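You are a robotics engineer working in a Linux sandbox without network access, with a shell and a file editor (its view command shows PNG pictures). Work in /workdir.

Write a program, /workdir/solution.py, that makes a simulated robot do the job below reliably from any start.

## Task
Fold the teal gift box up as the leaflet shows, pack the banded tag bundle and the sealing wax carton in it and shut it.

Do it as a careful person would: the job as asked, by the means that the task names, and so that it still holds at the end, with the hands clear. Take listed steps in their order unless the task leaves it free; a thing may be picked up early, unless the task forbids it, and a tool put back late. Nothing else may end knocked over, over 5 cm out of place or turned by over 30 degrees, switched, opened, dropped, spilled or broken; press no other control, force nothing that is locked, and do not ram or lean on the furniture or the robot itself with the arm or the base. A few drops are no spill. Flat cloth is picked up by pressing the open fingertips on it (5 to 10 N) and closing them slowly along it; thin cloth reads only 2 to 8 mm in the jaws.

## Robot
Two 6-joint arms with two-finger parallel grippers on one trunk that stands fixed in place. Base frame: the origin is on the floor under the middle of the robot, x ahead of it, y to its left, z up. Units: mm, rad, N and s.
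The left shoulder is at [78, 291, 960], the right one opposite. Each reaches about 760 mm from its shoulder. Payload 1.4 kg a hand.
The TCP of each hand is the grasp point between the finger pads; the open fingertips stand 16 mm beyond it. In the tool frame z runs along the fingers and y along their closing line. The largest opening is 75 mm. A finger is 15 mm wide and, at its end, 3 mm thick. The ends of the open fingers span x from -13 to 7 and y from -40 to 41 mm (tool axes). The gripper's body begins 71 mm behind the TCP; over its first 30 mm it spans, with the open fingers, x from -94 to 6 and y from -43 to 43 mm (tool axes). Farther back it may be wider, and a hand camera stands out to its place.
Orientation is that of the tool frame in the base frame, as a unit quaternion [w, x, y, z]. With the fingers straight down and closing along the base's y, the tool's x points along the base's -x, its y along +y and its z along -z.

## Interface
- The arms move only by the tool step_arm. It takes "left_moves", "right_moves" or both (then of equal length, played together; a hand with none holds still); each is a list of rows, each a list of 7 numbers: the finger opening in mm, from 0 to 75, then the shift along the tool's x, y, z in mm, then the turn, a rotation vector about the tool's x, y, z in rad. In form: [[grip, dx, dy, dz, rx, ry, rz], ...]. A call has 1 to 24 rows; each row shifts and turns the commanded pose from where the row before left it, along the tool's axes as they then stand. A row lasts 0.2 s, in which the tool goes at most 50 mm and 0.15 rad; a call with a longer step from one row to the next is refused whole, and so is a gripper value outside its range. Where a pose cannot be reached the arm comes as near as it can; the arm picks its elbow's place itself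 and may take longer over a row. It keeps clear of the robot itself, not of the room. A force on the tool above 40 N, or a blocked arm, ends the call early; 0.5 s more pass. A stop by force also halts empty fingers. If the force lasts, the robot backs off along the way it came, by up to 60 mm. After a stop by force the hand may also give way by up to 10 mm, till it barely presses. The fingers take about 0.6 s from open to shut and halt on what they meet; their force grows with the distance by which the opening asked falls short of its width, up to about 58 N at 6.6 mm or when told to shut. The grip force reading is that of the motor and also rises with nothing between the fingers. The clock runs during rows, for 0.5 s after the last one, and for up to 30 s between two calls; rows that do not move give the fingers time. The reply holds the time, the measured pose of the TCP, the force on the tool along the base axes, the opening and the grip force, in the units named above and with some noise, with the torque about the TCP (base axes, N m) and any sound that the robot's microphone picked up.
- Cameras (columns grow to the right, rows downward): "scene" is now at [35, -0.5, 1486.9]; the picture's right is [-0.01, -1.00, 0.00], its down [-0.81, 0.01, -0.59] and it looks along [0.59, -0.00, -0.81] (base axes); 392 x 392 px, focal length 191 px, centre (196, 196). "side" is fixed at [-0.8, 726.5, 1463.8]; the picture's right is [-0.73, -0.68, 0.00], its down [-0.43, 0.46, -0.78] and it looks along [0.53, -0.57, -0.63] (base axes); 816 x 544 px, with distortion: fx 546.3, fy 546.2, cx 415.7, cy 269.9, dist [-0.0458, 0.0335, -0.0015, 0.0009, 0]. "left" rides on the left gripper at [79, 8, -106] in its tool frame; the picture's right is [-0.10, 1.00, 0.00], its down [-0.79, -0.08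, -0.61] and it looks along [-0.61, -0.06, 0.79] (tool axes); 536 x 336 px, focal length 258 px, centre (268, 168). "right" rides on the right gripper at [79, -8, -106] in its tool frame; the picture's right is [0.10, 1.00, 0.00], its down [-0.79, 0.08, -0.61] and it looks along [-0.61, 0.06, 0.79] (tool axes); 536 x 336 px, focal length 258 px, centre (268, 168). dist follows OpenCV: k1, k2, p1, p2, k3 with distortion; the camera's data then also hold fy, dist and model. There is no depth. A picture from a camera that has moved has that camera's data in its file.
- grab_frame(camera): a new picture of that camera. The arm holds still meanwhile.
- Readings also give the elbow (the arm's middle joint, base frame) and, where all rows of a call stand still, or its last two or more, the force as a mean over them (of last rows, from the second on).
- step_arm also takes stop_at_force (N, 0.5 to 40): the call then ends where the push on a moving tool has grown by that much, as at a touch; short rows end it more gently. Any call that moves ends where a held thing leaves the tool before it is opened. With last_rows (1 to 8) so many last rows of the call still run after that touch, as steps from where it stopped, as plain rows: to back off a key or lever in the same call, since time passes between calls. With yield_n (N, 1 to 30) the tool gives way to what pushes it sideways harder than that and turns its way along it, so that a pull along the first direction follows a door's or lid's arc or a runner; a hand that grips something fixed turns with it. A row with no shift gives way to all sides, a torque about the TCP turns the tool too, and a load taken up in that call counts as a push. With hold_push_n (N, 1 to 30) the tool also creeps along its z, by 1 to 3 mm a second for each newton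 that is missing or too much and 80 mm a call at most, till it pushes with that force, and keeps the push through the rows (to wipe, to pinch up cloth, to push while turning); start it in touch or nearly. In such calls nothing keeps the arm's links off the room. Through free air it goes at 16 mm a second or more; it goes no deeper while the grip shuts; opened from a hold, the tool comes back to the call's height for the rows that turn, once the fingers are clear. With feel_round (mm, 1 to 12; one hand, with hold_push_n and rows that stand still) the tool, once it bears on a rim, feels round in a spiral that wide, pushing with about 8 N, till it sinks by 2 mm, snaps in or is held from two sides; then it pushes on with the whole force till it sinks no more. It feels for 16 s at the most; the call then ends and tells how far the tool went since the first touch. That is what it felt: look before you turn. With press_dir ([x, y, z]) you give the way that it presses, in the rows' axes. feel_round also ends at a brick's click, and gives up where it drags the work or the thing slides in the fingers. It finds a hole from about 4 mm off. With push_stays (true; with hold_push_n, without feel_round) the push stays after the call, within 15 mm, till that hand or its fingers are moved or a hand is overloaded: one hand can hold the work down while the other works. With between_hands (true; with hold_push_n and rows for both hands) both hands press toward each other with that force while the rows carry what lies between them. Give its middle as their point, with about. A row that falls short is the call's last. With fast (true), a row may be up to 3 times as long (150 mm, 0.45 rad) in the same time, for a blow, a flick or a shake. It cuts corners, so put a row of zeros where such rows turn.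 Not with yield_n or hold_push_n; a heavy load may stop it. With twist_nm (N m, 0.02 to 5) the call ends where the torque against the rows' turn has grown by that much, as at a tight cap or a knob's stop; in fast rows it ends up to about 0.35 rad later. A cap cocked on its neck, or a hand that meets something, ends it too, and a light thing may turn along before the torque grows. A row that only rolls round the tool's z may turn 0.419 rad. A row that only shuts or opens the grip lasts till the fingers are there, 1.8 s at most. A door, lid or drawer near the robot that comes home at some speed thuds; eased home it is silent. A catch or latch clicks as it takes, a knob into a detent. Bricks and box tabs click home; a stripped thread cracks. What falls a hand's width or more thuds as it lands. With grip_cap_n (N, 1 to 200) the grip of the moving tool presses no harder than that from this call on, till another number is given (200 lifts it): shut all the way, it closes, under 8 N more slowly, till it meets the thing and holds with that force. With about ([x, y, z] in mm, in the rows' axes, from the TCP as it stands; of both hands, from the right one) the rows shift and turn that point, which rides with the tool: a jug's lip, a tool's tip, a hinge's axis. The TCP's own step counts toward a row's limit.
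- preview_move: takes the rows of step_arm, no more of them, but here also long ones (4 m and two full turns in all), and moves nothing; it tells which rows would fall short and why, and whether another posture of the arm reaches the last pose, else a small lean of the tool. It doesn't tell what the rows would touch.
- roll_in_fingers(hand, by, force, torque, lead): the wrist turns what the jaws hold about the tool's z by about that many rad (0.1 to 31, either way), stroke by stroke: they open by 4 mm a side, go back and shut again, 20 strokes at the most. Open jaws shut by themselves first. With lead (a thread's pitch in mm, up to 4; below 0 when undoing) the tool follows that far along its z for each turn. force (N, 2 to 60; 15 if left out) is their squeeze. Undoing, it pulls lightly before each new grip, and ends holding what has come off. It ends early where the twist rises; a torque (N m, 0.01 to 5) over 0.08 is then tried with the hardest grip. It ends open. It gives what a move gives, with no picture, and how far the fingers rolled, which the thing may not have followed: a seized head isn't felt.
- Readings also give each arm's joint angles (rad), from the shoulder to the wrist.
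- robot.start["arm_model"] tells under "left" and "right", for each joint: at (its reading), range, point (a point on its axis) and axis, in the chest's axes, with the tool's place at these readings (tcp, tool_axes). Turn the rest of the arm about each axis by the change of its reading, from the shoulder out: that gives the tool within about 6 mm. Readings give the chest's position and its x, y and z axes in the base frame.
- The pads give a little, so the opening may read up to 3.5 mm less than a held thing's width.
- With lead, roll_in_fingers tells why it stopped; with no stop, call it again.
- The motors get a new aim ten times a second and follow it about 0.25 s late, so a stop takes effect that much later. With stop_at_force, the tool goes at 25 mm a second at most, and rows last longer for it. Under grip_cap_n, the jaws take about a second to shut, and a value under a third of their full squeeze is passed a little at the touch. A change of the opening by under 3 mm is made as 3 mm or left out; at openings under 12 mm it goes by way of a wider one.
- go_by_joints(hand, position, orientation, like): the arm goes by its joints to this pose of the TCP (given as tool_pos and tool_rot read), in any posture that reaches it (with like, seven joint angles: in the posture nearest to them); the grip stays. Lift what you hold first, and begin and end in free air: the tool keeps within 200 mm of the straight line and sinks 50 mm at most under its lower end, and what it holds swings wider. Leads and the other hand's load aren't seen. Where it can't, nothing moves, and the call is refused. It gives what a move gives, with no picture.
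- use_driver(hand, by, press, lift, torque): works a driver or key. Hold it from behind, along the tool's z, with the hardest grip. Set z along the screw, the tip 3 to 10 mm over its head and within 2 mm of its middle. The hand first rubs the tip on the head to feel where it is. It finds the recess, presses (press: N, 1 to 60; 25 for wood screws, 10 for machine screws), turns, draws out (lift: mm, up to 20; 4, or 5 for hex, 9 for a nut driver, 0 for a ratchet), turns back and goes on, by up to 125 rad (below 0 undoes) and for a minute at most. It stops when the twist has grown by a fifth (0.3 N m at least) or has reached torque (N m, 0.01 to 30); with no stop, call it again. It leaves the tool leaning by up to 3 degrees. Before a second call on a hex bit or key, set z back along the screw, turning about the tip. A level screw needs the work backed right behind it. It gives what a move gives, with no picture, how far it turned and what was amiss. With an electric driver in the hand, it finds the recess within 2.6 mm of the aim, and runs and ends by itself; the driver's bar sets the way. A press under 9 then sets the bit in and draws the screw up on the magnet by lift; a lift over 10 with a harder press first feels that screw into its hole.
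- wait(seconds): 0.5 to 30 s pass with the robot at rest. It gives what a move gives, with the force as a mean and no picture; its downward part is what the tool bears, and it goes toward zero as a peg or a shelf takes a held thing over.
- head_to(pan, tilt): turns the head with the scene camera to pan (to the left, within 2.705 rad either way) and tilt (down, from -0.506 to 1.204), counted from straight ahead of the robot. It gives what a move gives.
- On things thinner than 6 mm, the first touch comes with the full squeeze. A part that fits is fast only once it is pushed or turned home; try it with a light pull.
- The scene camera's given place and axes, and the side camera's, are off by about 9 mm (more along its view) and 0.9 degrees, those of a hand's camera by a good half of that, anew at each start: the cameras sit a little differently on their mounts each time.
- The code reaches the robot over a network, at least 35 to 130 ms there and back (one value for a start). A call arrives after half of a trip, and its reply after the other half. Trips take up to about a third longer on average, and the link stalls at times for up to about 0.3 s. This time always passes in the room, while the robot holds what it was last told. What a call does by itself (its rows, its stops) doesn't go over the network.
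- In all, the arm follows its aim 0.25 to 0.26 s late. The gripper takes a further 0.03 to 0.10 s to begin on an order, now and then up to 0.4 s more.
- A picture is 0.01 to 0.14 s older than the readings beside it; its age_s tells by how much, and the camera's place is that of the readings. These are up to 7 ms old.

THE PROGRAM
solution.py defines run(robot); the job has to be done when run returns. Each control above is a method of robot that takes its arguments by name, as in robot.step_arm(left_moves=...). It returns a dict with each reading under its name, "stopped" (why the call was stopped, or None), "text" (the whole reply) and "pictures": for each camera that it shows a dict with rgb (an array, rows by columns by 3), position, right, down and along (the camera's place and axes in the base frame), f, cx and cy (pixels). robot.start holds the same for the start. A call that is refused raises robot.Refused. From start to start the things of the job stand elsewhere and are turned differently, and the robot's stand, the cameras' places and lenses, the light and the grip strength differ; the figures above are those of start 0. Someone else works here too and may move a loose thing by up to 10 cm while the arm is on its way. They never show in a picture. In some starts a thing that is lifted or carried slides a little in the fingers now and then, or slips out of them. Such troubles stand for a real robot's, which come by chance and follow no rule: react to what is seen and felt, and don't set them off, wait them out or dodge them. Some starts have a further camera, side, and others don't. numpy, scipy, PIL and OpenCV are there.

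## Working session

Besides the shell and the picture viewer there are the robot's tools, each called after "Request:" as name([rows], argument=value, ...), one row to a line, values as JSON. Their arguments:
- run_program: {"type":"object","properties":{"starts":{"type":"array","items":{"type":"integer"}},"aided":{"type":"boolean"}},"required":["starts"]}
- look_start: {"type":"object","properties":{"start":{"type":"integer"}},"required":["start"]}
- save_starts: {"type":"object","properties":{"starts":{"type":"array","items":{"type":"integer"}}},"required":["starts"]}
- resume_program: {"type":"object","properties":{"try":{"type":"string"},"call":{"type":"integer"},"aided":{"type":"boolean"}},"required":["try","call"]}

Start 0 reads:
time: 0.0
left_tool_pos: [294.6, 157.9, 1007.4]
left_tool_rot: [0.003, 0.001, 1.0, 0.002]
left_wrist_force: [0.2, 0.4, 0.5]
left_wrist_torque: [-0.03, 0.02, 0.0]
left_gripper_width: 75.0
left_gripper_force: 0.2
left_joint angles: [0.475, 0.157, 0.0, 1.546, 1.436, 1.576, 0.473]
left_elbow: [114.9, 272.0, 1220.8]
right_tool_pos: [272.6, -448.1, 994.5]
right_tool_rot: [0.0, 0.001, 1.0, -0.007]
right_wrist_force: [0.2, 0.0, 0.4]
right_wrist_torque: [-0.01, 0.0, 0.01]
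right_gripper_width: 75.0
right_gripper_force: 0.1
right_joint angles: [-0.517, 0.086, 0.0, 1.679, 1.37, 1.583, -0.515]
right_elbow: [97.0, -320.9, 1223.0]
chest position: [-0.1, 0.1, 960.1]
chest axes: [[1.0, -0.0002, 0.0], [0.0002, 1.0, 0.0], [0.0, 0.0, 1.0]]
head pan, tilt: [-0.007, 0.937]
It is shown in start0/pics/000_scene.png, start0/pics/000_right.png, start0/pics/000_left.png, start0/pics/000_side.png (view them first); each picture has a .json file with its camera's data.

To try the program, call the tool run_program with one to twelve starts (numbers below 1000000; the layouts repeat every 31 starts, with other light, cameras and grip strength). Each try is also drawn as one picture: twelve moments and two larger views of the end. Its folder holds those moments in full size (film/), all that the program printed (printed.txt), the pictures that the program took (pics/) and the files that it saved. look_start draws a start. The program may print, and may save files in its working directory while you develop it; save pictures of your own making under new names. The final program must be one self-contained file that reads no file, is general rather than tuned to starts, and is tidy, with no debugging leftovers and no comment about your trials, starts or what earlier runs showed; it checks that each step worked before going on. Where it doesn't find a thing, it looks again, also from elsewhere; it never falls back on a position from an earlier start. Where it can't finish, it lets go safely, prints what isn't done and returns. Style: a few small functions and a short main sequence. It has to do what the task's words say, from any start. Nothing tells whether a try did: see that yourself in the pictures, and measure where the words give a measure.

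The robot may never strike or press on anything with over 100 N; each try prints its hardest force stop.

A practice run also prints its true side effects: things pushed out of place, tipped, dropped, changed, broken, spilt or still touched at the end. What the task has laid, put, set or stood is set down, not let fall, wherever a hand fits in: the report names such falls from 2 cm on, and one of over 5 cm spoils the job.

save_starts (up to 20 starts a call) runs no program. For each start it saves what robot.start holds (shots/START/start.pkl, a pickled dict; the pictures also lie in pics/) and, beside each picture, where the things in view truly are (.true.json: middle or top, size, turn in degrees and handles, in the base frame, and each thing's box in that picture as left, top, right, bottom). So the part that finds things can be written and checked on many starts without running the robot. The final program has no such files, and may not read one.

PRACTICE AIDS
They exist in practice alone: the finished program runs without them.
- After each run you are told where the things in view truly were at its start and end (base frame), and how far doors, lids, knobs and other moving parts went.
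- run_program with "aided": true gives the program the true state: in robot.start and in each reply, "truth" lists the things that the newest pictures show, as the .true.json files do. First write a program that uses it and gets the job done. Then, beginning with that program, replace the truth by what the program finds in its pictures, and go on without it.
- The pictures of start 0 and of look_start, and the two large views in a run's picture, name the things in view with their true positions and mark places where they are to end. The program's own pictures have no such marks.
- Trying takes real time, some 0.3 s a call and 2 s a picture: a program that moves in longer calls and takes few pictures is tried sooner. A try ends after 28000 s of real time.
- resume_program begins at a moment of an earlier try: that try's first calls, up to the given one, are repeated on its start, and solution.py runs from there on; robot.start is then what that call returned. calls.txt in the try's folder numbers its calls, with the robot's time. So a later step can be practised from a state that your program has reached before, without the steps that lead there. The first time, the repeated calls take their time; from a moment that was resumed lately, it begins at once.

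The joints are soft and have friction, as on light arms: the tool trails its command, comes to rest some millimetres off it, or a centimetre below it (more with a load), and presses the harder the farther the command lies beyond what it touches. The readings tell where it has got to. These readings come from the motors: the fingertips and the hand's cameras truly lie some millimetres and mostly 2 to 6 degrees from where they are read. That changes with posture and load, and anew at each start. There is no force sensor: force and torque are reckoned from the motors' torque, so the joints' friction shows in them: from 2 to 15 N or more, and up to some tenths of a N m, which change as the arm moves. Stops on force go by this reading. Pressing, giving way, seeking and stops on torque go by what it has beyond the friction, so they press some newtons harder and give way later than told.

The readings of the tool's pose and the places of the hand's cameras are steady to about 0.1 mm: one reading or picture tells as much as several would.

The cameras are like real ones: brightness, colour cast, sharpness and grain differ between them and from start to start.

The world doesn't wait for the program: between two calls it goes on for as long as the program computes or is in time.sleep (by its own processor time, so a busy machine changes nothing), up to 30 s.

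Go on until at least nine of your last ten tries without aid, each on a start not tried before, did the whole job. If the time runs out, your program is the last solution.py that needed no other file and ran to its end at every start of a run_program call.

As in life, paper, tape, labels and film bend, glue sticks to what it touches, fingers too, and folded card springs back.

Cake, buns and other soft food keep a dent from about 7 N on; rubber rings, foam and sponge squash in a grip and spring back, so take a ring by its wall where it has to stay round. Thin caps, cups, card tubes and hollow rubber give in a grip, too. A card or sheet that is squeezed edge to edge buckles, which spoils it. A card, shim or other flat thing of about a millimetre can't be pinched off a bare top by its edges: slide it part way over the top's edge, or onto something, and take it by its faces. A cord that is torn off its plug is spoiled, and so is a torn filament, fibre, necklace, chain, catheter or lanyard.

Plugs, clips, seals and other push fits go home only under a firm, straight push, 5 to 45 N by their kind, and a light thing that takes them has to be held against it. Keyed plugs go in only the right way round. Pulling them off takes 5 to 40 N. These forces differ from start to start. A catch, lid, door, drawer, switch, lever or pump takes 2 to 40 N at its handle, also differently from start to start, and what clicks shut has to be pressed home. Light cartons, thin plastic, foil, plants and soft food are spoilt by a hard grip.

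```bash
cd /workdir; ls -laR . | head -60; nproc; free -g; python3 -V; python3 -c "import cv2, scipy, numpy; print(cv2.__version__, scipy.__version__, numpy.__version__)"
```

```text
.:
total 16
drwxr-xr-x  4 agent agent 4096 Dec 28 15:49 .
drwxr-xr-x 22 root  root  4096 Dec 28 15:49 ..
drwxr-xr-x  2 agent agent 4096 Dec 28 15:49 pics
drwxr-xr-x  3 agent agent 4096 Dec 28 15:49 start0

./pics:
total 8
drwxr-xr-x 2 agent agent 4096 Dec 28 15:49 .
drwxr-xr-x 4 agent agent 4096 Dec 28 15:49 ..

./start0:
total 12
drwxr-xr-x 3 agent agent 4096 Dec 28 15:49 .
drwxr-xr-x 4 agent agent 4096 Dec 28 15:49 ..
drwxr-xr-x 2 agent agent 4096 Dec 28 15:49 pics

./start0/pics:
total 1344
drwxr-xr-x 2 agent agent   4096 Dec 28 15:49 .
drwxr-xr-x 3 agent agent   4096 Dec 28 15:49 ..
-rw-r--r-- 1 agent agent    196 Jan  1  1970 000_left.json
-rw-r--r-- 1 agent agent 228288 Jan  1  1970 000_left.png
-rw-r--r-- 1 agent agent    198 Jan  1  1970 000_right.json
-rw-r--r-- 1 agent agent 247480 Jan  1  1970 000_right.png
-rw-r--r-- 1 agent agent    192 Jan  1  1970 000_scene.json
-rw-r--r-- 1 agent agent 268530 Jan  1  1970 000_scene.png
-rw-r--r-- 1 agent agent    274 Jan  1  1970 000_side.json
-rw-r--r-- 1 agent agent 599913 Jan  1  1970 000_side.png
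2
               total        used        free      shared  buff/cache   available
Mem:               3           0           3           0           0           3
Swap:              0           0           0
Python 3.13.15
4.12.0 1.16.1 2.3.5
```

View /workdir/start0/pics/000_scene.png

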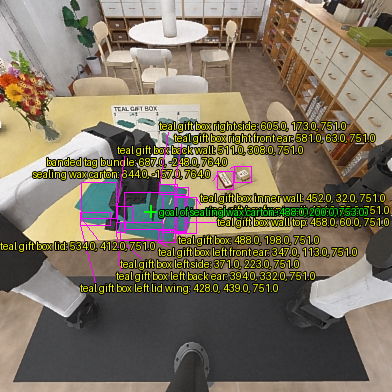

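View /workdir/start0/pics/000_side.png

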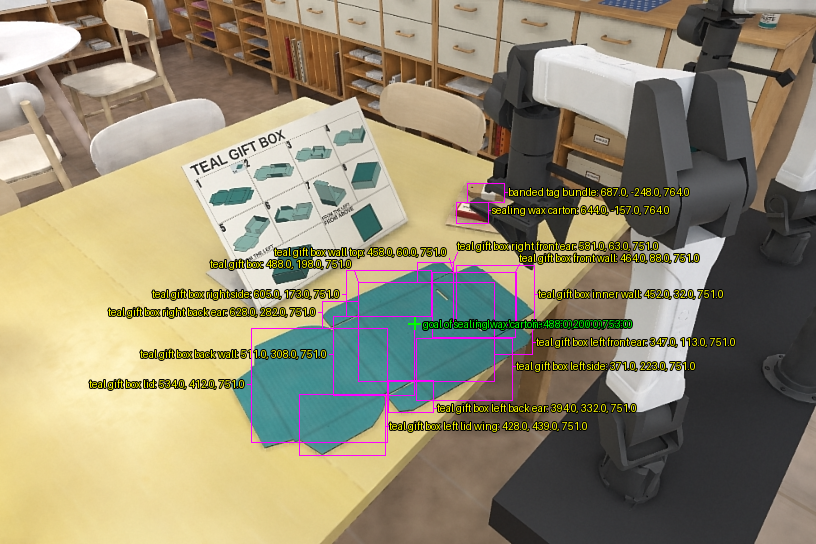

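View /workdir/start0/pics/000_left.png

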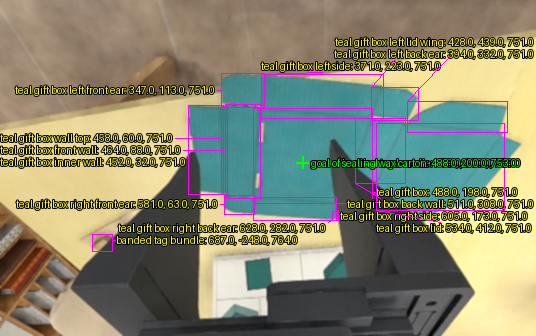

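View /workdir/start0/pics/000_right.png

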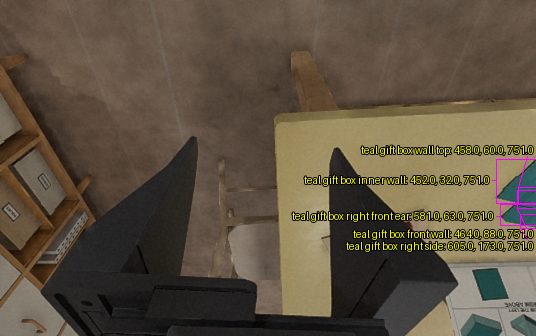

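Request:
save_starts(starts=[0,1,2,3,4,5,6,7,8,9,10,11,12,13,14,15,16,17,18,19])

```text
shots/0: start.pkl, pics/000_scene.true.json, pics/000_right.true.json, pics/000_left.true.json, pics/000_side.true.json
shots/1: start.pkl, pics/000_scene.true.json, pics/000_right.true.json, pics/000_left.true.json, pics/000_side.true.json
shots/2: start.pkl, pics/000_scene.true.json, pics/000_right.true.json, pics/000_left.true.json, pics/000_side.true.json
shots/3: start.pkl, pics/000_scene.true.json, pics/000_right.true.json, pics/000_left.true.json, pics/000_side.true.json
shots/4: start.pkl, pics/000_scene.true.json, pics/000_right.true.json, pics/000_left.true.json, pics/000_side.true.json
shots/5: start.pkl, pics/000_scene.true.json, pics/000_right.true.json, pics/000_left.true.json, pics/000_side.true.json
shots/6: start.pkl, pics/000_scene.true.json, pics/000_right.true.json, pics/000_left.true.json, pics/000_side.true.json
shots/7: start.pkl, pics/000_scene.true.json, pics/000_right.true.json, pics/000_left.true.json, pics/000_side.true.json
shots/8: start.pkl, pics/000_scene.true.json, pics/000_right.true.json, pics/000_left.true.json, pics/000_side.true.json
shots/9: start.pkl, pics/000_scene.true.json, pics/000_right.true.json, pics/000_left.true.json, pics/000_side.true.json
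shots/10: start.pkl, pics/000_scene.true.json, pics/000_right.true.json, pics/000_left.true.json, pics/000_side.true.json
shots/11: start.pkl, pics/000_scene.true.json, pics/000_right.true.json, pics/000_left.true.json, pics/000_side.true.json
shots/12: start.pkl, pics/000_scene.true.json, pics/000_right.true.json, pics/000_left.true.json, pics/000_side.true.json
shots/13: start.pkl, pics/000_scene.true.json, pics/000_right.true.json, pics/000_left.true.json, pics/000_side.true.json
shots/14: start.pkl, pics/000_scene.true.json, pics/000_right.true.json, pics/000_left.true.json, pics/000_side.true.json
shots/15: start.pkl, pics/000_scene.true.json, pics/000_right.true.json, pics/000_left.true.json, pics/000_side.true.json
shots/16: start.pkl, pics/000_scene.true.json, pics/000_right.true.json, pics/000_left.true.json, pics/000_side.true.json
shots/17: start.pkl, pics/000_scene.true.json, pics/000_right.true.json, pics/000_left.true.json, pics/000_side.true.json
shots/18: start.pkl, pics/000_scene.true.json, pics/000_right.true.json, pics/000_left.true.json, pics/000_side.true.json
shots/19: start.pkl, pics/000_scene.true.json, pics/000_right.true.json, pics/000_left.true.json, pics/000_side.true.json
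```

```bash
cd /workdir; for f in start0/pics/*.json; do echo $f; cat $f; echo; done; pip list 2>/dev/null | head -80
```

```text
start0/pics/000_left.json
{"position": [213.8, 164.7, 1113.5], "right": [0.1002, 0.995, 0.0053], "down": [0.7839, -0.0822, 0.6155], "along": [0.6128, -0.0575, -0.7881], "f": 258.4, "cx": 268.0, "cy": 168.0, "age_s": 0.047}
start0/pics/000_right.json
{"position": [193.1, -453.6, 1100.8], "right": [-0.0958, 0.9953, -0.0117], "down": [0.7873, 0.0829, 0.6109], "along": [0.6091, 0.0492, -0.7916], "f": 258.4, "cx": 268.0, "cy": 168.0, "age_s": 0.044}
start0/pics/000_scene.json
{"position": [35.0, -0.5, 1486.9], "right": [-0.0071, -1.0, 0.0], "down": [-0.8063, 0.0058, -0.5915], "along": [0.5915, -0.0042, -0.8063], "f": 190.6, "cx": 196.0, "cy": 196.0, "age_s": 0.051}
start0/pics/000_side.json
{"position": [-0.8, 726.5, 1463.8], "right": [-0.7337, -0.6795, 0.0], "down": [-0.4285, 0.4627, -0.776], "along": [0.5273, -0.5694, -0.6307], "f": 546.3, "cx": 415.7, "cy": 269.9, "fy": 546.2, "dist": [-0.0458, 0.0335, -0.0015, 0.0009, 0], "model": "radial", "age_s": 0.104}
```

Request:
save_starts(starts=[20,21,22,23,24,25,26,27,28,29,30])

```text
shots/20: start.pkl, pics/000_scene.true.json, pics/000_right.true.json, pics/000_left.true.json, pics/000_side.true.json
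shots/21: start.pkl, pics/000_scene.true.json, pics/000_right.true.json, pics/000_left.true.json, pics/000_side.true.json
shots/22: start.pkl, pics/000_scene.true.json, pics/000_right.true.json, pics/000_left.true.json, pics/000_side.true.json
shots/23: start.pkl, pics/000_scene.true.json, pics/000_right.true.json, pics/000_left.true.json, pics/000_side.true.json
shots/24: start.pkl, pics/000_scene.true.json, pics/000_right.true.json, pics/000_left.true.json, pics/000_side.true.json
shots/25: start.pkl, pics/000_scene.true.json, pics/000_right.true.json, pics/000_left.true.json, pics/000_side.true.json
shots/26: start.pkl, pics/000_scene.true.json, pics/000_right.true.json, pics/000_left.true.json, pics/000_side.true.json
shots/27: start.pkl, pics/000_scene.true.json, pics/000_right.true.json, pics/000_left.true.json, pics/000_side.true.json
shots/28: start.pkl, pics/000_scene.true.json, pics/000_right.true.json, pics/000_left.true.json, pics/000_side.true.json
shots/29: start.pkl, pics/000_scene.true.json, pics/000_right.true.json, pics/000_left.true.json, pics/000_side.true.json
shots/30: start.pkl, pics/000_scene.true.json, pics/000_right.true.json, pics/000_left.true.json, pics/000_side.true.json
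```

```bash
cd /workdir; ls shots/0 shots/0/pics; cat shots/0/pics/000_scene.true.json; echo; cat shots/0/pics/000_side.true.json; python3 - <<'E'
import pickle
s=pickle.load(open('shots/0/start.pkl','rb'))
for k,v in s.items():
    if k=='pictures':
        for c,p in v.items(): print(c,{a:(b if a!='rgb' else b.shape) for a,b in p.items()})
    else: print(k,':',v)
E
```

```text
shots/0:
pics
start.pkl

shots/0/pics:
000_left.json
000_left.png
000_left.true.json
000_right.json
000_right.png
000_right.true.json
000_scene.json
000_scene.png
000_scene.true.json
000_side.json
000_side.png
000_side.true.json
{"time_s": 0.0, "things": [{"name": "teal gift box", "centre": [488.0, 198.0, 751.0], "size": [188.0, 173.0, 3.0], "yaw": -12.0, "tilt": 0, "foot_top_z": [750.0, 753.0], "box": [124, 192, 174, 229]}, {"name": "banded tag bundle", "centre": [687.0, -248.0, 764.0], "size": [90.0, 48.0, 16.0], "yaw": 28.0, "tilt": 0, "foot_top_z": [756.0, 772.0], "box": [234, 166, 251, 182]}, {"name": "teal gift box inside", "top": [488.0, 200.0, 753.0], "size": [161.0, 136.0], "yaw": -12.0}, {"name": "sealing wax carton", "centre": [644.0, -157.0, 764.0], "size": [95.0, 42.0, 16.0], "yaw": 21.0, "tilt": 0, "foot_top_z": [756.0, 772.0], "box": [217, 171, 233, 189]}, {"name": "teal gift box left front ear", "centre": [347.0, 113.0, 751.0], "handles": [[352.0, 89.0, 751.0]], "moves": "turns", "axis": [-0.98, 0.21, 0.0], "pivot": [353.0, 142.0, 751.0], "now": -0.0, "shut_open": [90.0, 0.0], "box": [158, 230, 175, 242]}, {"name": "teal gift box left side", "centre": [371.0, 223.0, 751.0], "moves": "turns", "axis": [0.21, 0.98, 0.0], "pivot": [396.0, 218.0, 751.0], "now": -0.0, "shut_open": [90.0, 0.0], "box": [120, 222, 162, 240]}, {"name": "teal gift box front wall", "centre": [464.0, 88.0,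 751.0], "moves": "turns", "axis": [-0.98, 0.21, 0.0], "pivot": [469.0, 113.0, 751.0], "now": -0.0, "shut_open": [90.0, 0.0], "box": [162, 194, 185, 232]}, {"name": "teal gift box wall top", "centre": [458.0, 60.0, 751.0], "moves": "turns", "axis": [-0.98, 0.21, 0.0], "pivot": [459.0, 63.0, 751.0], "now": -0.0, "shut_open": [90.0, 0.0], "box": [174, 197, 186, 231]}, {"name": "teal gift box inner wall", "centre": [452.0, 32.0, 751.0], "handles": [[448.0, 15.0, 751.0]], "moves": "turns", "axis": [-0.98, 0.21, 0.0], "pivot": [457.0, 57.0, 751.0], "now": 0.0, "shut_open": [90.0, 0.0], "box": [176, 197, 196, 233]}, {"name": "teal gift box left back ear", "centre": [394.0, 332.0, 751.0], "handles": [[409.0, 352.0, 751.0]], "moves": "turns", "axis": [0.98, -0.21, 0.0], "pivot": [388.0, 305.0, 751.0], "now": 0.0, "shut_open": [90.0, 0.0], "box": [116, 222, 125, 232]}, {"name": "teal gift box back wall", "centre": [511.0, 308.0, 751.0], "moves": "turns", "axis": [0.98, -0.21, 0.0], "pivot": [506.0, 283.0, 751.0], "now": 0.0, "shut_open": [90.0, 0.0], "box": [117, 206, 132, 222]}, {"name": "teal gift box right front ear", "centre": [581.0, 63.0, 751.0], "handles": [[572.0, 41.0, 751.0]], "moves": "turns", "axis": [-0.98, 0.21, 0.0], "pivot": [588.0, 91.0, 751.0], "now": -0.0, "shut_open": [90.0, 0.0], "box": [174, 187, 188, 196]}, {"name": "teal gift box right side", "centre": [605.0, 173.0, 751.0], "moves": "turns", "axis": [-0.21, -0.98, 0.0], "pivot": [580.0, 178.0, 751.0], "now": 0.0, "shut_open": [90.0, 0.0], "box": [159, 184, 177, 194]}, {"name": "teal gift box left lid wing", "centre": [428.0, 439.0, 751.0], "handles": [[415.0, 453.0, 751.0]], "moves": "turns", "axis": [0.21, 0.98, 0.0], "pivot": [446.0, 431.0, 751.0], "now": 0.0, "shut_open": [90.0, 0.0], "box": [80, 212,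 110, 225]}, {"name": "teal gift box lid", "centre": [534.0, 412.0, 751.0], "moves": "turns", "axis": [0.98, -0.21, 0.0], "pivot": [517.0, 332.0, 751.0], "now": 0.0, "shut_open": [90.0, 0.0], "box": [81, 182, 116, 218]}, {"name": "teal gift box right back ear", "centre": [628.0, 282.0, 751.0], "handles": [[628.0, 304.0, 751.0]], "moves": "turns", "axis": [0.98, -0.21, 0.0], "pivot": [623.0, 254.0, 751.0], "now": 0.0, "shut_open": [90.0, 0.0]}]}
{"time_s": 0.0, "things": [{"name": "teal gift box", "centre": [488.0, 198.0, 751.0], "size": [188.0, 173.0, 3.0], "yaw": -12.0, "tilt": 0, "foot_top_z": [750.0, 753.0], "box": [358, 282, 494, 381]}, {"name": "banded tag bundle", "centre": [687.0, -248.0, 764.0], "size": [90.0, 48.0, 16.0], "yaw": 28.0, "tilt": 0, "foot_top_z": [756.0, 772.0], "box": [467, 183, 504, 202]}, {"name": "teal gift box inside", "top": [488.0, 200.0, 753.0], "size": [161.0, 136.0], "yaw": -12.0}, {"name": "sealing wax carton", "centre": [644.0, -157.0, 764.0], "size": [95.0, 42.0, 16.0], "yaw": 21.0, "tilt": 0, "foot_top_z": [756.0, 772.0], "box": [456, 202, 488, 223]}, {"name": "teal gift box left front ear", "centre": [347.0, 113.0, 751.0], "handles": [[352.0, 89.0, 751.0]], "moves": "turns", "axis": [-0.98, 0.21, 0.0], "pivot": [353.0, 142.0, 751.0], "now": -0.0, "shut_open": [90.0, 0.0], "box": [494, 325, 532, 354]}, {"name": "teal gift box left side", "centre": [371.0, 223.0, 751.0], "moves": "turns", "axis": [0.21, 0.98, 0.0], "pivot": [396.0, 218.0, 751.0], "now": -0.0, "shut_open": [90.0, 0.0], "box": [416, 338, 512, 400]}, {"name": "teal gift box front wall", "centre": [464.0, 88.0, 751.0], "moves": "turns", "axis": [-0.98, 0.21, 0.0], "pivot": [469.0, 113.0, 751.0], "now": -0.0, "shut_open": [90.0, 0.0], "box": [432, 272, 515, 337]}, {"name": "teal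 gift box wall top", "centre": [458.0, 60.0, 751.0], "moves": "turns", "axis": [-0.98, 0.21, 0.0], "pivot": [459.0, 63.0, 751.0], "now": -0.0, "shut_open": [90.0, 0.0], "box": [453, 272, 516, 325]}, {"name": "teal gift box inner wall", "centre": [452.0, 32.0, 751.0], "handles": [[448.0, 15.0, 751.0]], "moves": "turns", "axis": [-0.98, 0.21, 0.0], "pivot": [457.0, 57.0, 751.0], "now": 0.0, "shut_open": [90.0, 0.0], "box": [456, 265, 534, 324]}, {"name": "teal gift box left back ear", "centre": [394.0, 332.0, 751.0], "handles": [[409.0, 352.0, 751.0]], "moves": "turns", "axis": [0.98, -0.21, 0.0], "pivot": [388.0, 305.0, 751.0], "now": 0.0, "shut_open": [90.0, 0.0], "box": [388, 380, 433, 412]}, {"name": "teal gift box back wall", "centre": [511.0, 308.0, 751.0], "moves": "turns", "axis": [0.98, -0.21, 0.0], "pivot": [506.0, 283.0, 751.0], "now": 0.0, "shut_open": [90.0, 0.0], "box": [333, 316, 414, 395]}, {"name": "teal gift box right front ear", "centre": [581.0, 63.0, 751.0], "handles": [[572.0, 41.0, 751.0]], "moves": "turns", "axis": [-0.98, 0.21, 0.0], "pivot": [588.0, 91.0, 751.0], "now": -0.0, "shut_open": [90.0, 0.0], "box": [417, 262, 453, 282]}, {"name": "teal gift box right side", "centre": [605.0, 173.0, 751.0], "moves": "turns", "axis": [-0.21, -0.98, 0.0], "pivot": [580.0, 178.0, 751.0], "now": 0.0, "shut_open": [90.0, 0.0], "box": [346, 270, 431, 316]}, {"name": "teal gift box left lid wing", "centre": [428.0, 439.0, 751.0], "handles": [[415.0, 453.0, 751.0]], "moves": "turns", "axis": [0.21, 0.98, 0.0], "pivot": [446.0, 431.0, 751.0], "now": 0.0, "shut_open": [90.0, 0.0], "box": [299, 394, 385, 455]}, {"name": "teal gift box lid", "centre": [534.0, 412.0, 751.0], "moves": "turns", "axis": [0.98, -0.21, 0.0], "pivot": [517.0, 332.0, 751.0], "now": 0.0, "shut_open":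 [90.0, 0.0], "box": [251, 328, 387, 442]}, {"name": "teal gift box right back ear", "centre": [628.0, 282.0, 751.0], "handles": [[628.0, 304.0, 751.0]], "moves": "turns", "axis": [0.98, -0.21, 0.0], "pivot": [623.0, 254.0, 751.0], "now": 0.0, "shut_open": [90.0, 0.0], "box": [322, 301, 358, 328]}]}stopped : None
text : time: 0.0
left_tool_pos: [294.6, 157.9, 1007.4]
left_tool_rot: [0.003, 0.001, 1.0, 0.002]
left_wrist_force: [0.2, 0.4, 0.5]
left_wrist_torque: [-0.03, 0.02, 0.0]
left_gripper_width: 75.0
left_gripper_force: 0.2
left_joint angles: [0.475, 0.157, 0.0, 1.546, 1.436, 1.576, 0.473]
left_elbow: [114.9, 272.0, 1220.8]
right_tool_pos: [272.6, -448.1, 994.5]
right_tool_rot: [0.0, 0.001, 1.0, -0.007]
right_wrist_force: [0.2, 0.0, 0.4]
right_wrist_torque: [-0.01, 0.0, 0.01]
right_gripper_width: 75.0
right_gripper_force: 0.1
right_joint angles: [-0.517, 0.086, 0.0, 1.679, 1.37, 1.583, -0.515]
right_elbow: [97.0, -320.9, 1223.0]
chest position: [-0.1, 0.1, 960.1]
chest axes: [[1.0, -0.0002, 0.0], [0.0002, 1.0, 0.0], [0.0, 0.0, 1.0]]
head pan, tilt: [-0.007, 0.937]
time : 0.0
left_tool_pos : [294.6, 157.9, 1007.4]
left_tool_rot : [0.003, 0.001, 1.0, 0.002]
left_wrist_force : [0.2, 0.4, 0.5]
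left_wrist_torque : [-0.03, 0.02, 0.0]
left_gripper_width : 75.0
left_gripper_force : 0.2
left_joint angles : [0.475, 0.157, 0.0, 1.546, 1.436, 1.576, 0.473]
left_elbow : [114.9, 272.0, 1220.8]
right_tool_pos : [272.6, -448.1, 994.5]
right_tool_rot : [0.0, 0.001, 1.0, -0.007]
right_wrist_force : [0.2, 0.0, 0.4]
right_wrist_torque : [-0.01, 0.0, 0.01]
right_gripper_width : 75.0
right_gripper_force : 0.1
right_joint angles : [-0.517, 0.086, 0.0, 1.679, 1.37, 1.583, -0.515]
right_elbow : [97.0, -320.9, 1223.0]
chest position : [-0.1, 0.1, 960.1]
chest axes : [[1.0, -0.0002, 0.0], [0.0002, 1.0, 0.0], [0.0, 0.0, 1.0]]
head pan, tilt : [-0.007, 0.937]
scene {'position': array([ 3.5000e+01, -5.0000e-01,  1.4869e+03]), 'right': array([-0.0071, -1.    ,  0.    ]), 'down': array([-0.8063,  0.0058, -0.5915]), 'along': array([ 0.5915, -0.0042, -0.8063]), 'f': 190.6, 'cx': 196.0, 'cy': 196.0, 'age_s': 0.051, 'rgb': (392, 392, 3)}
right {'position': array([ 193.1, -453.6, 1100.8]), 'right': array([-0.0958,  0.9953, -0.0117]), 'down': array([0.7873, 0.0829, 0.6109]), 'along': array([ 0.6091,  0.0492, -0.7916]), 'f': 258.4, 'cx': 268.0, 'cy': 168.0, 'age_s': 0.044, 'rgb': (336, 536, 3)}
left {'position': array([ 213.8,  164.7, 1113.5]), 'right': array([0.1002, 0.995 , 0.0053]), 'down': array([ 0.7839, -0.0822,  0.6155]), 'along': array([ 0.6128, -0.0575, -0.7881]), 'f': 258.4, 'cx': 268.0, 'cy': 168.0, 'age_s': 0.047, 'rgb': (336, 536, 3)}
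side {'position': array([-8.0000e-01,  7.2650e+02,  1.4638e+03]), 'right': array([-0.7337, -0.6795,  0.    ]), 'down': array([-0.4285,  0.4627, -0.776 ]), 'along': array([ 0.5273, -0.5694, -0.6307]), 'f': 546.3, 'cx': 415.7, 'cy': 269.9, 'fy': 546.2, 'dist': array([-0.0458,  0.0335, -0.0015,  0.0009,  0.    ]), 'model': 'radial', 'age_s': 0.104, 'rgb': (544, 816, 3)}
arm_model : {'left': {'at': [0.47473, 0.15743, 0.0, 1.54584, 1.43571, 1.57621, 0.47229], 'range': [[-2.58309, 3.01942], [-1.53589, 2.05949], [0.0, 0.0], [0.03491, 3.05433], [-1.53589, 1.53589], [0.03491, 3.10669], [-2.05949, 2.05949]], 'point': [[60.0, 300.0, -40.9], [77.8, 290.8, 0.0], [77.8, 290.8, 0.0], [114.6, 271.9, 260.7], [337.6, 157.3, 287.9], [373.0, 139.2, 214.0], [338.0, 157.3, 178.6]], 'axis': [[0.0, 0.0, -1.0], [0.4571, 0.8894, 0.0], [0.0, 0.0, 0.0], [0.4571, 0.8894, 0.0], [0.4571, 0.8894, 0.0], [0.8894, -0.4571, 0.0027], [-0.0049, -0.0035, 1.0]], 'slides': [False, False, False, False, False, False, False], 'tcp': [294.6, 157.9, 47.3], 'tool_axes': [[-1.0, 0.0024, -0.0049], [0.0024, 1.0, 0.0036], [0.0049, 0.0035, -1.0]]}, 'right': {'at': [-0.51679, 0.08604, 0.0, 1.67831, 1.37078, 1.58266, -0.51505], 'range': [[-2.58309, 3.01942], [-1.53589, 2.05949], [0.0, 0.0], [0.03491, 3.05433], [-1.53589, 1.53589], [0.03491, 3.10669], [-2.05949, 2.05949]], 'point': [[60.0, -300.0, -40.9], [77.4, -309.9, 0.0], [77.4, -309.9, 0.0], [97.1, -321.1, 263.0], [316.2, -445.6, 274.8], [350.9, -465.3, 201.0], [316.6, -446.3, 165.5]], 'axis': [[0.0, 0.0, 1.0], [0.4941, 0.8694, 0.0], [0.0, 0.0, 0.0], [0.4941, 0.8694, 0.0], [0.4941, 0.8694, 0.0], [-0.8694, 0.494, -0.0064], [-0.0003, -0.0134, -0.9999]], 'slides': [False, False, False, False, False, False, False], 'tcp': [272.6, -448.0, 34.5], 'tool_axes': [[-1.0, 0.0018,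 0.0003], [0.0018, 0.9999, -0.0134], [-0.0003, -0.0134, -0.9999]]}}
```

```bash
cd /workdir; mkdir -p v; python3 - <<'E'
import cv2
im=cv2.imread('shots/0/pics/000_side.png')
c=im[90:300,170:420]
cv2.imwrite('v/leaf.png',cv2.resize(c,None,fx=5,fy=5,interpolation=cv2.INTER_CUBIC))
c=im[240:470,220:550]
cv2.imwrite('v/blank.png',cv2.resize(c,None,fx=4,fy=4,interpolation=cv2.INTER_CUBIC))
import numpy as np
ims=[cv2.imread(f'shots/{i}/pics/000_scene.png')[60:300,:] for i in range(31)]
ims.append(np.zeros_like(ims[0]))
for k in range(2):
    rows=[np.hstack(ims[k*16+r*4:k*16+r*4+4]) for r in range(4)]
    cv2.imwrite(f'v/scenes{k}.png',np.vstack(rows))
E
python3 - <<'E'
import json,glob,os
for i in range(31):
    T={}
    cams=[]
    for f in glob.glob(f'/workdir/shots/{i}/pics/*.true.json'):
        cams.append(f.split('_')[-1].split('.')[0])
        for t in json.load(open(f))['things']: T[t['name']]=t
    print(i,'side' in cams,[(n,t.get('centre',t.get('top')),t['size'],t['yaw']) for n,t in T.items() if 'size' in t])
E
```

```text
0 True [('teal gift box', [488.0, 198.0, 751.0], [188.0, 173.0, 3.0], -12.0), ('banded tag bundle', [687.0, -248.0, 764.0], [90.0, 48.0, 16.0], 28.0), ('teal gift box inside', [488.0, 200.0, 753.0], [161.0, 136.0], -12.0), ('sealing wax carton', [644.0, -157.0, 764.0], [95.0, 42.0, 16.0], 21.0)]
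1 True [('teal gift box', [469.0, 169.0, 751.0], [188.0, 173.0, 3.0], -18.0), ('banded tag bundle', [564.0, -96.0, 764.0], [90.0, 48.0, 16.0], 139.0), ('teal gift box inside', [469.0, 171.0, 753.0], [161.0, 136.0], -18.0), ('sealing wax carton', [494.0, -167.0, 764.0], [95.0, 42.0, 16.0], 132.0)]
2 True [('teal gift box', [399.0, 111.0, 751.0], [188.0, 173.0, 3.0], 20.0), ('banded tag bundle', [461.0, -191.0, 764.0], [90.0, 48.0, 16.0], 178.0), ('teal gift box inside', [398.0, 113.0, 753.0], [161.0, 136.0], 20.0), ('sealing wax carton', [453.0, -291.0, 764.0], [95.0, 42.0, 16.0], 171.0)]
3 True [('teal gift box', [408.0, 242.0, 751.0], [188.0, 173.0, 3.0], 26.0), ('banded tag bundle', [555.0, -130.0, 764.0], [90.0, 48.0, 16.0], 146.0), ('teal gift box inside', [408.0, 244.0, 753.0], [161.0, 136.0], 26.0), ('sealing wax carton', [495.0, -210.0, 764.0], [95.0, 42.0, 16.0], 139.0)]
4 True [('teal gift box', [383.0, 219.0, 751.0], [188.0, 173.0, 3.0], 9.0), ('banded tag bundle', [605.0, -25.0, 764.0], [90.0, 48.0, 16.0], 137.0), ('teal gift box inside', [382.0, 221.0, 753.0], [161.0, 136.0], 9.0), ('sealing wax carton', [533.0, -95.0, 764.0], [95.0, 42.0, 16.0], 130.0)]
5 True [('teal gift box', [475.0, 209.0, 751.0], [188.0, 173.0, 3.0], 36.0), ('banded tag bundle', [375.0, -126.0, 764.0], [90.0, 48.0, 16.0], -130.0), ('teal gift box inside', [474.0, 211.0, 753.0], [161.0, 136.0], 36.0), ('sealing wax carton', [449.0, -194.0, 764.0], [95.0, 42.0, 16.0], -137.0)]
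6 True [('teal gift box', [330.0, 215.0, 751.0], [188.0, 173.0, 3.0], -9.0), ('banded tag bundle', [405.0, -114.0, 764.0], [90.0, 48.0, 16.0], 149.0), ('teal gift box inside', [330.0, 217.0, 753.0], [161.0, 136.0], -9.0), ('sealing wax carton', [348.0, -197.0, 764.0], [95.0, 42.0, 16.0], 142.0)]
7 True [('teal gift box', [462.0, 159.0, 751.0], [188.0, 173.0, 3.0], 30.0), ('banded tag bundle', [579.0, -235.0, 764.0], [90.0, 48.0, 16.0], 2.0), ('teal gift box inside', [461.0, 161.0, 753.0], [161.0, 136.0], 30.0), ('sealing wax carton', [581.0, -135.0, 764.0], [95.0, 42.0, 16.0], -5.0)]
8 True [('teal gift box', [465.0, 165.0, 751.0], [188.0, 173.0, 3.0], 24.0), ('banded tag bundle', [377.0, -291.0, 764.0], [90.0, 48.0, 16.0], -4.0), ('teal gift box inside', [464.0, 166.0, 753.0], [161.0, 136.0], 24.0), ('sealing wax carton', [390.0, -192.0, 764.0], [95.0, 42.0, 16.0], -11.0), ('small order board', [384.0, -242.0, 753.0], [130.0, 210.0, 6.0], -7.0)]
9 True [('teal gift box', [402.0, 113.0, 751.0], [188.0, 173.0, 3.0], 22.0), ('banded tag bundle', [328.0, -292.0, 764.0], [90.0, 48.0, 16.0], -4.0), ('teal gift box inside', [402.0, 114.0, 753.0], [161.0, 136.0], 22.0), ('sealing wax carton', [341.0, -193.0, 764.0], [95.0, 42.0, 16.0], -11.0), ('small order board', [334.0, -242.0, 753.0], [130.0, 210.0, 6.0], -7.0)]
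10 True [('teal gift box', [367.0, 62.0, 751.0], [188.0, 173.0, 3.0], -22.0), ('banded tag bundle', [513.0, -303.0, 764.0], [90.0, 48.0, 16.0], -11.0), ('teal gift box inside', [368.0, 63.0, 753.0], [161.0, 136.0], -22.0), ('sealing wax carton', [537.0, -206.0, 764.0], [95.0, 42.0, 16.0], -18.0), ('small order board', [525.0, -254.0, 753.0], [130.0, 210.0, 6.0], -14.0)]
11 True [('teal gift box', [498.0, 227.0, 751.0], [188.0, 173.0, 3.0], -1.0), ('banded tag bundle', [496.0, -69.0, 764.0], [90.0, 48.0, 16.0], 165.0), ('teal gift box inside', [498.0, 229.0, 753.0], [161.0, 136.0], -1.0), ('sealing wax carton', [464.0, -164.0, 764.0], [95.0, 42.0, 16.0], 158.0)]
12 True [('teal gift box', [427.0, 179.0, 751.0], [188.0, 173.0, 3.0], 8.0), ('banded tag bundle', [447.0, -126.0, 764.0], [90.0, 48.0, 16.0], 102.0), ('teal gift box inside', [426.0, 181.0, 753.0], [161.0, 136.0], 8.0), ('sealing wax carton', [348.0, -142.0, 764.0], [95.0, 42.0, 16.0], 95.0)]
13 True [('teal gift box', [380.0, 128.0, 751.0], [188.0, 173.0, 3.0], 9.0), ('banded tag bundle', [536.0, -221.0, 764.0], [90.0, 48.0, 16.0], 6.0), ('teal gift box inside', [380.0, 129.0, 753.0], [161.0, 136.0], 9.0), ('sealing wax carton', [531.0, -121.0, 764.0], [95.0, 42.0, 16.0], -1.0)]
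14 True [('teal gift box', [499.0, 108.0, 751.0], [188.0, 173.0, 3.0], 5.0), ('banded tag bundle', [751.0, -150.0, 764.0], [90.0, 48.0, 16.0], 80.0), ('teal gift box inside', [499.0, 109.0, 753.0], [161.0, 136.0], 5.0), ('sealing wax carton', [653.0, -127.0, 764.0], [95.0, 42.0, 16.0], 73.0)]
15 True [('teal gift box', [457.0, 164.0, 751.0], [188.0, 173.0, 3.0], -6.0), ('banded tag bundle', [485.0, -157.0, 764.0], [90.0, 48.0, 16.0], -138.0), ('teal gift box inside', [457.0, 166.0, 753.0], [161.0, 136.0], -6.0), ('sealing wax carton', [547.0, -234.0, 764.0], [95.0, 42.0, 16.0], -145.0)]
16 True [('teal gift box', [499.0, 264.0, 751.0], [188.0, 173.0, 3.0], 17.0), ('banded tag bundle', [566.0, -94.0, 764.0], [90.0, 48.0, 16.0], 17.0), ('teal gift box inside', [499.0, 265.0, 753.0], [161.0, 136.0], 17.0), ('sealing wax carton', [542.0, 3.0, 764.0], [95.0, 42.0, 16.0], 10.0)]
17 True [('teal gift box', [442.0, 141.0, 751.0], [188.0, 173.0, 3.0], -17.0), ('banded tag bundle', [632.0, -139.0, 764.0], [90.0, 48.0, 16.0], 120.0), ('teal gift box inside', [443.0, 143.0, 753.0], [161.0, 136.0], -17.0), ('sealing wax carton', [543.0, -184.0, 764.0], [95.0, 42.0, 16.0], 113.0)]
18 True [('teal gift box', [441.0, 126.0, 751.0], [188.0, 173.0, 3.0], -10.0), ('banded tag bundle', [511.0, -158.0, 764.0], [90.0, 48.0, 16.0], -163.0), ('teal gift box inside', [442.0, 128.0, 753.0], [161.0, 136.0], -10.0), ('sealing wax carton', [536.0, -255.0, 764.0], [95.0, 42.0, 16.0], -170.0), ('small order board', [524.0, -207.0, 753.0], [130.0, 210.0, 6.0], -166.0)]
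19 True [('teal gift box', [483.0, 162.0, 751.0], [188.0, 173.0, 3.0], 39.0), ('banded tag bundle', [586.0, -178.0, 764.0], [90.0, 48.0, 16.0], -122.0), ('teal gift box inside', [482.0, 163.0, 753.0], [161.0, 136.0], 39.0), ('sealing wax carton', [668.0, -235.0, 764.0], [95.0, 42.0, 16.0], -129.0)]
20 True [('teal gift box', [365.0, 286.0, 751.0], [188.0, 173.0, 3.0], 32.0), ('banded tag bundle', [547.0, -63.0, 764.0], [90.0, 48.0, 16.0], 163.0), ('teal gift box inside', [364.0, 287.0, 753.0], [161.0, 136.0], 32.0), ('sealing wax carton', [512.0, -157.0, 764.0], [95.0, 42.0, 16.0], 156.0)]
21 True [('teal gift box', [504.0, 113.0, 751.0], [188.0, 173.0, 3.0], 2.0), ('banded tag bundle', [595.0, -272.0, 764.0], [90.0, 48.0, 16.0], 107.0), ('teal gift box inside', [504.0, 115.0, 753.0], [161.0, 136.0], 2.0), ('sealing wax carton', [498.0, -297.0, 764.0], [95.0, 42.0, 16.0], 100.0), ('small order board', [546.0, -285.0, 753.0], [130.0, 210.0, 6.0], 104.0)]
22 True [('teal gift box', [418.0, 69.0, 751.0], [188.0, 173.0, 3.0], -9.0), ('banded tag bundle', [502.0, -235.0, 764.0], [90.0, 48.0, 16.0], -57.0), ('teal gift box inside', [419.0, 71.0, 753.0], [161.0, 136.0], -9.0), ('sealing wax carton', [588.0, -185.0, 764.0], [95.0, 42.0, 16.0], -64.0)]
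23 True [('teal gift box', [534.0, 102.0, 751.0], [188.0, 173.0, 3.0], 20.0), ('banded tag bundle', [604.0, -312.0, 764.0], [90.0, 48.0, 16.0], 14.0), ('teal gift box inside', [534.0, 104.0, 753.0], [161.0, 136.0], 20.0), ('sealing wax carton', [585.0, -214.0, 764.0], [95.0, 42.0, 16.0], 7.0)]
24 True [('teal gift box', [392.0, 138.0, 751.0], [188.0, 173.0, 3.0], 36.0), ('banded tag bundle', [478.0, -210.0, 764.0], [90.0, 48.0, 16.0], 150.0), ('teal gift box inside', [391.0, 140.0, 753.0], [161.0, 136.0], 36.0), ('sealing wax carton', [424.0, -294.0, 764.0], [95.0, 42.0, 16.0], 143.0), ('small order board', [451.0, -252.0, 753.0], [130.0, 210.0, 6.0], 147.0)]
25 True [('teal gift box', [538.0, 129.0, 751.0], [188.0, 173.0, 3.0], 25.0), ('banded tag bundle', [557.0, -242.0, 764.0], [90.0, 48.0, 16.0], -147.0), ('teal gift box inside', [538.0, 130.0, 753.0], [161.0, 136.0], 25.0), ('sealing wax carton', [606.0, -329.0, 764.0], [95.0, 42.0, 16.0], -154.0)]
26 True [('teal gift box', [525.0, 158.0, 751.0], [188.0, 173.0, 3.0], 22.0), ('banded tag bundle', [604.0, -166.0, 764.0], [90.0, 48.0, 16.0], 83.0), ('teal gift box inside', [524.0, 159.0, 753.0], [161.0, 136.0], 22.0), ('sealing wax carton', [506.0, -149.0, 764.0], [95.0, 42.0, 16.0], 76.0)]
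27 True [('teal gift box', [520.0, 132.0, 751.0], [188.0, 173.0, 3.0], 34.0), ('banded tag bundle', [654.0, -155.0, 764.0], [90.0, 48.0, 16.0], 100.0), ('teal gift box inside', [519.0, 133.0, 753.0], [161.0, 136.0], 34.0), ('sealing wax carton', [554.0, -168.0, 764.0], [95.0, 42.0, 16.0], 93.0)]
28 True [('teal gift box', [414.0, 118.0, 751.0], [188.0, 173.0, 3.0], -26.0), ('banded tag bundle', [479.0, -286.0, 764.0], [90.0, 48.0, 16.0], -43.0), ('teal gift box inside', [415.0, 120.0, 753.0], [161.0, 136.0], -26.0), ('sealing wax carton', [551.0, -217.0, 764.0], [95.0, 42.0, 16.0], -50.0), ('small order board', [515.0, -252.0, 753.0], [130.0, 210.0, 6.0], -46.0)]
29 True [('teal gift box', [431.0, 63.0, 751.0], [188.0, 173.0, 3.0], 7.0), ('banded tag bundle', [380.0, -225.0, 764.0], [90.0, 48.0, 16.0], -121.0), ('teal gift box inside', [430.0, 65.0, 753.0], [161.0, 136.0], 7.0), ('sealing wax carton', [463.0, -281.0, 764.0], [95.0, 42.0, 16.0], -128.0), ('small order board', [422.0, -253.0, 753.0], [130.0, 210.0, 6.0], -124.0)]
30 True [('teal gift box', [395.0, 179.0, 751.0], [188.0, 173.0, 3.0], 14.0), ('banded tag bundle', [471.0, -174.0, 764.0], [90.0, 48.0, 16.0], -37.0), ('teal gift box inside', [395.0, 180.0, 753.0], [161.0, 136.0], 14.0), ('sealing wax carton', [536.0, -98.0, 764.0], [95.0, 42.0, 16.0], -44.0)]
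```

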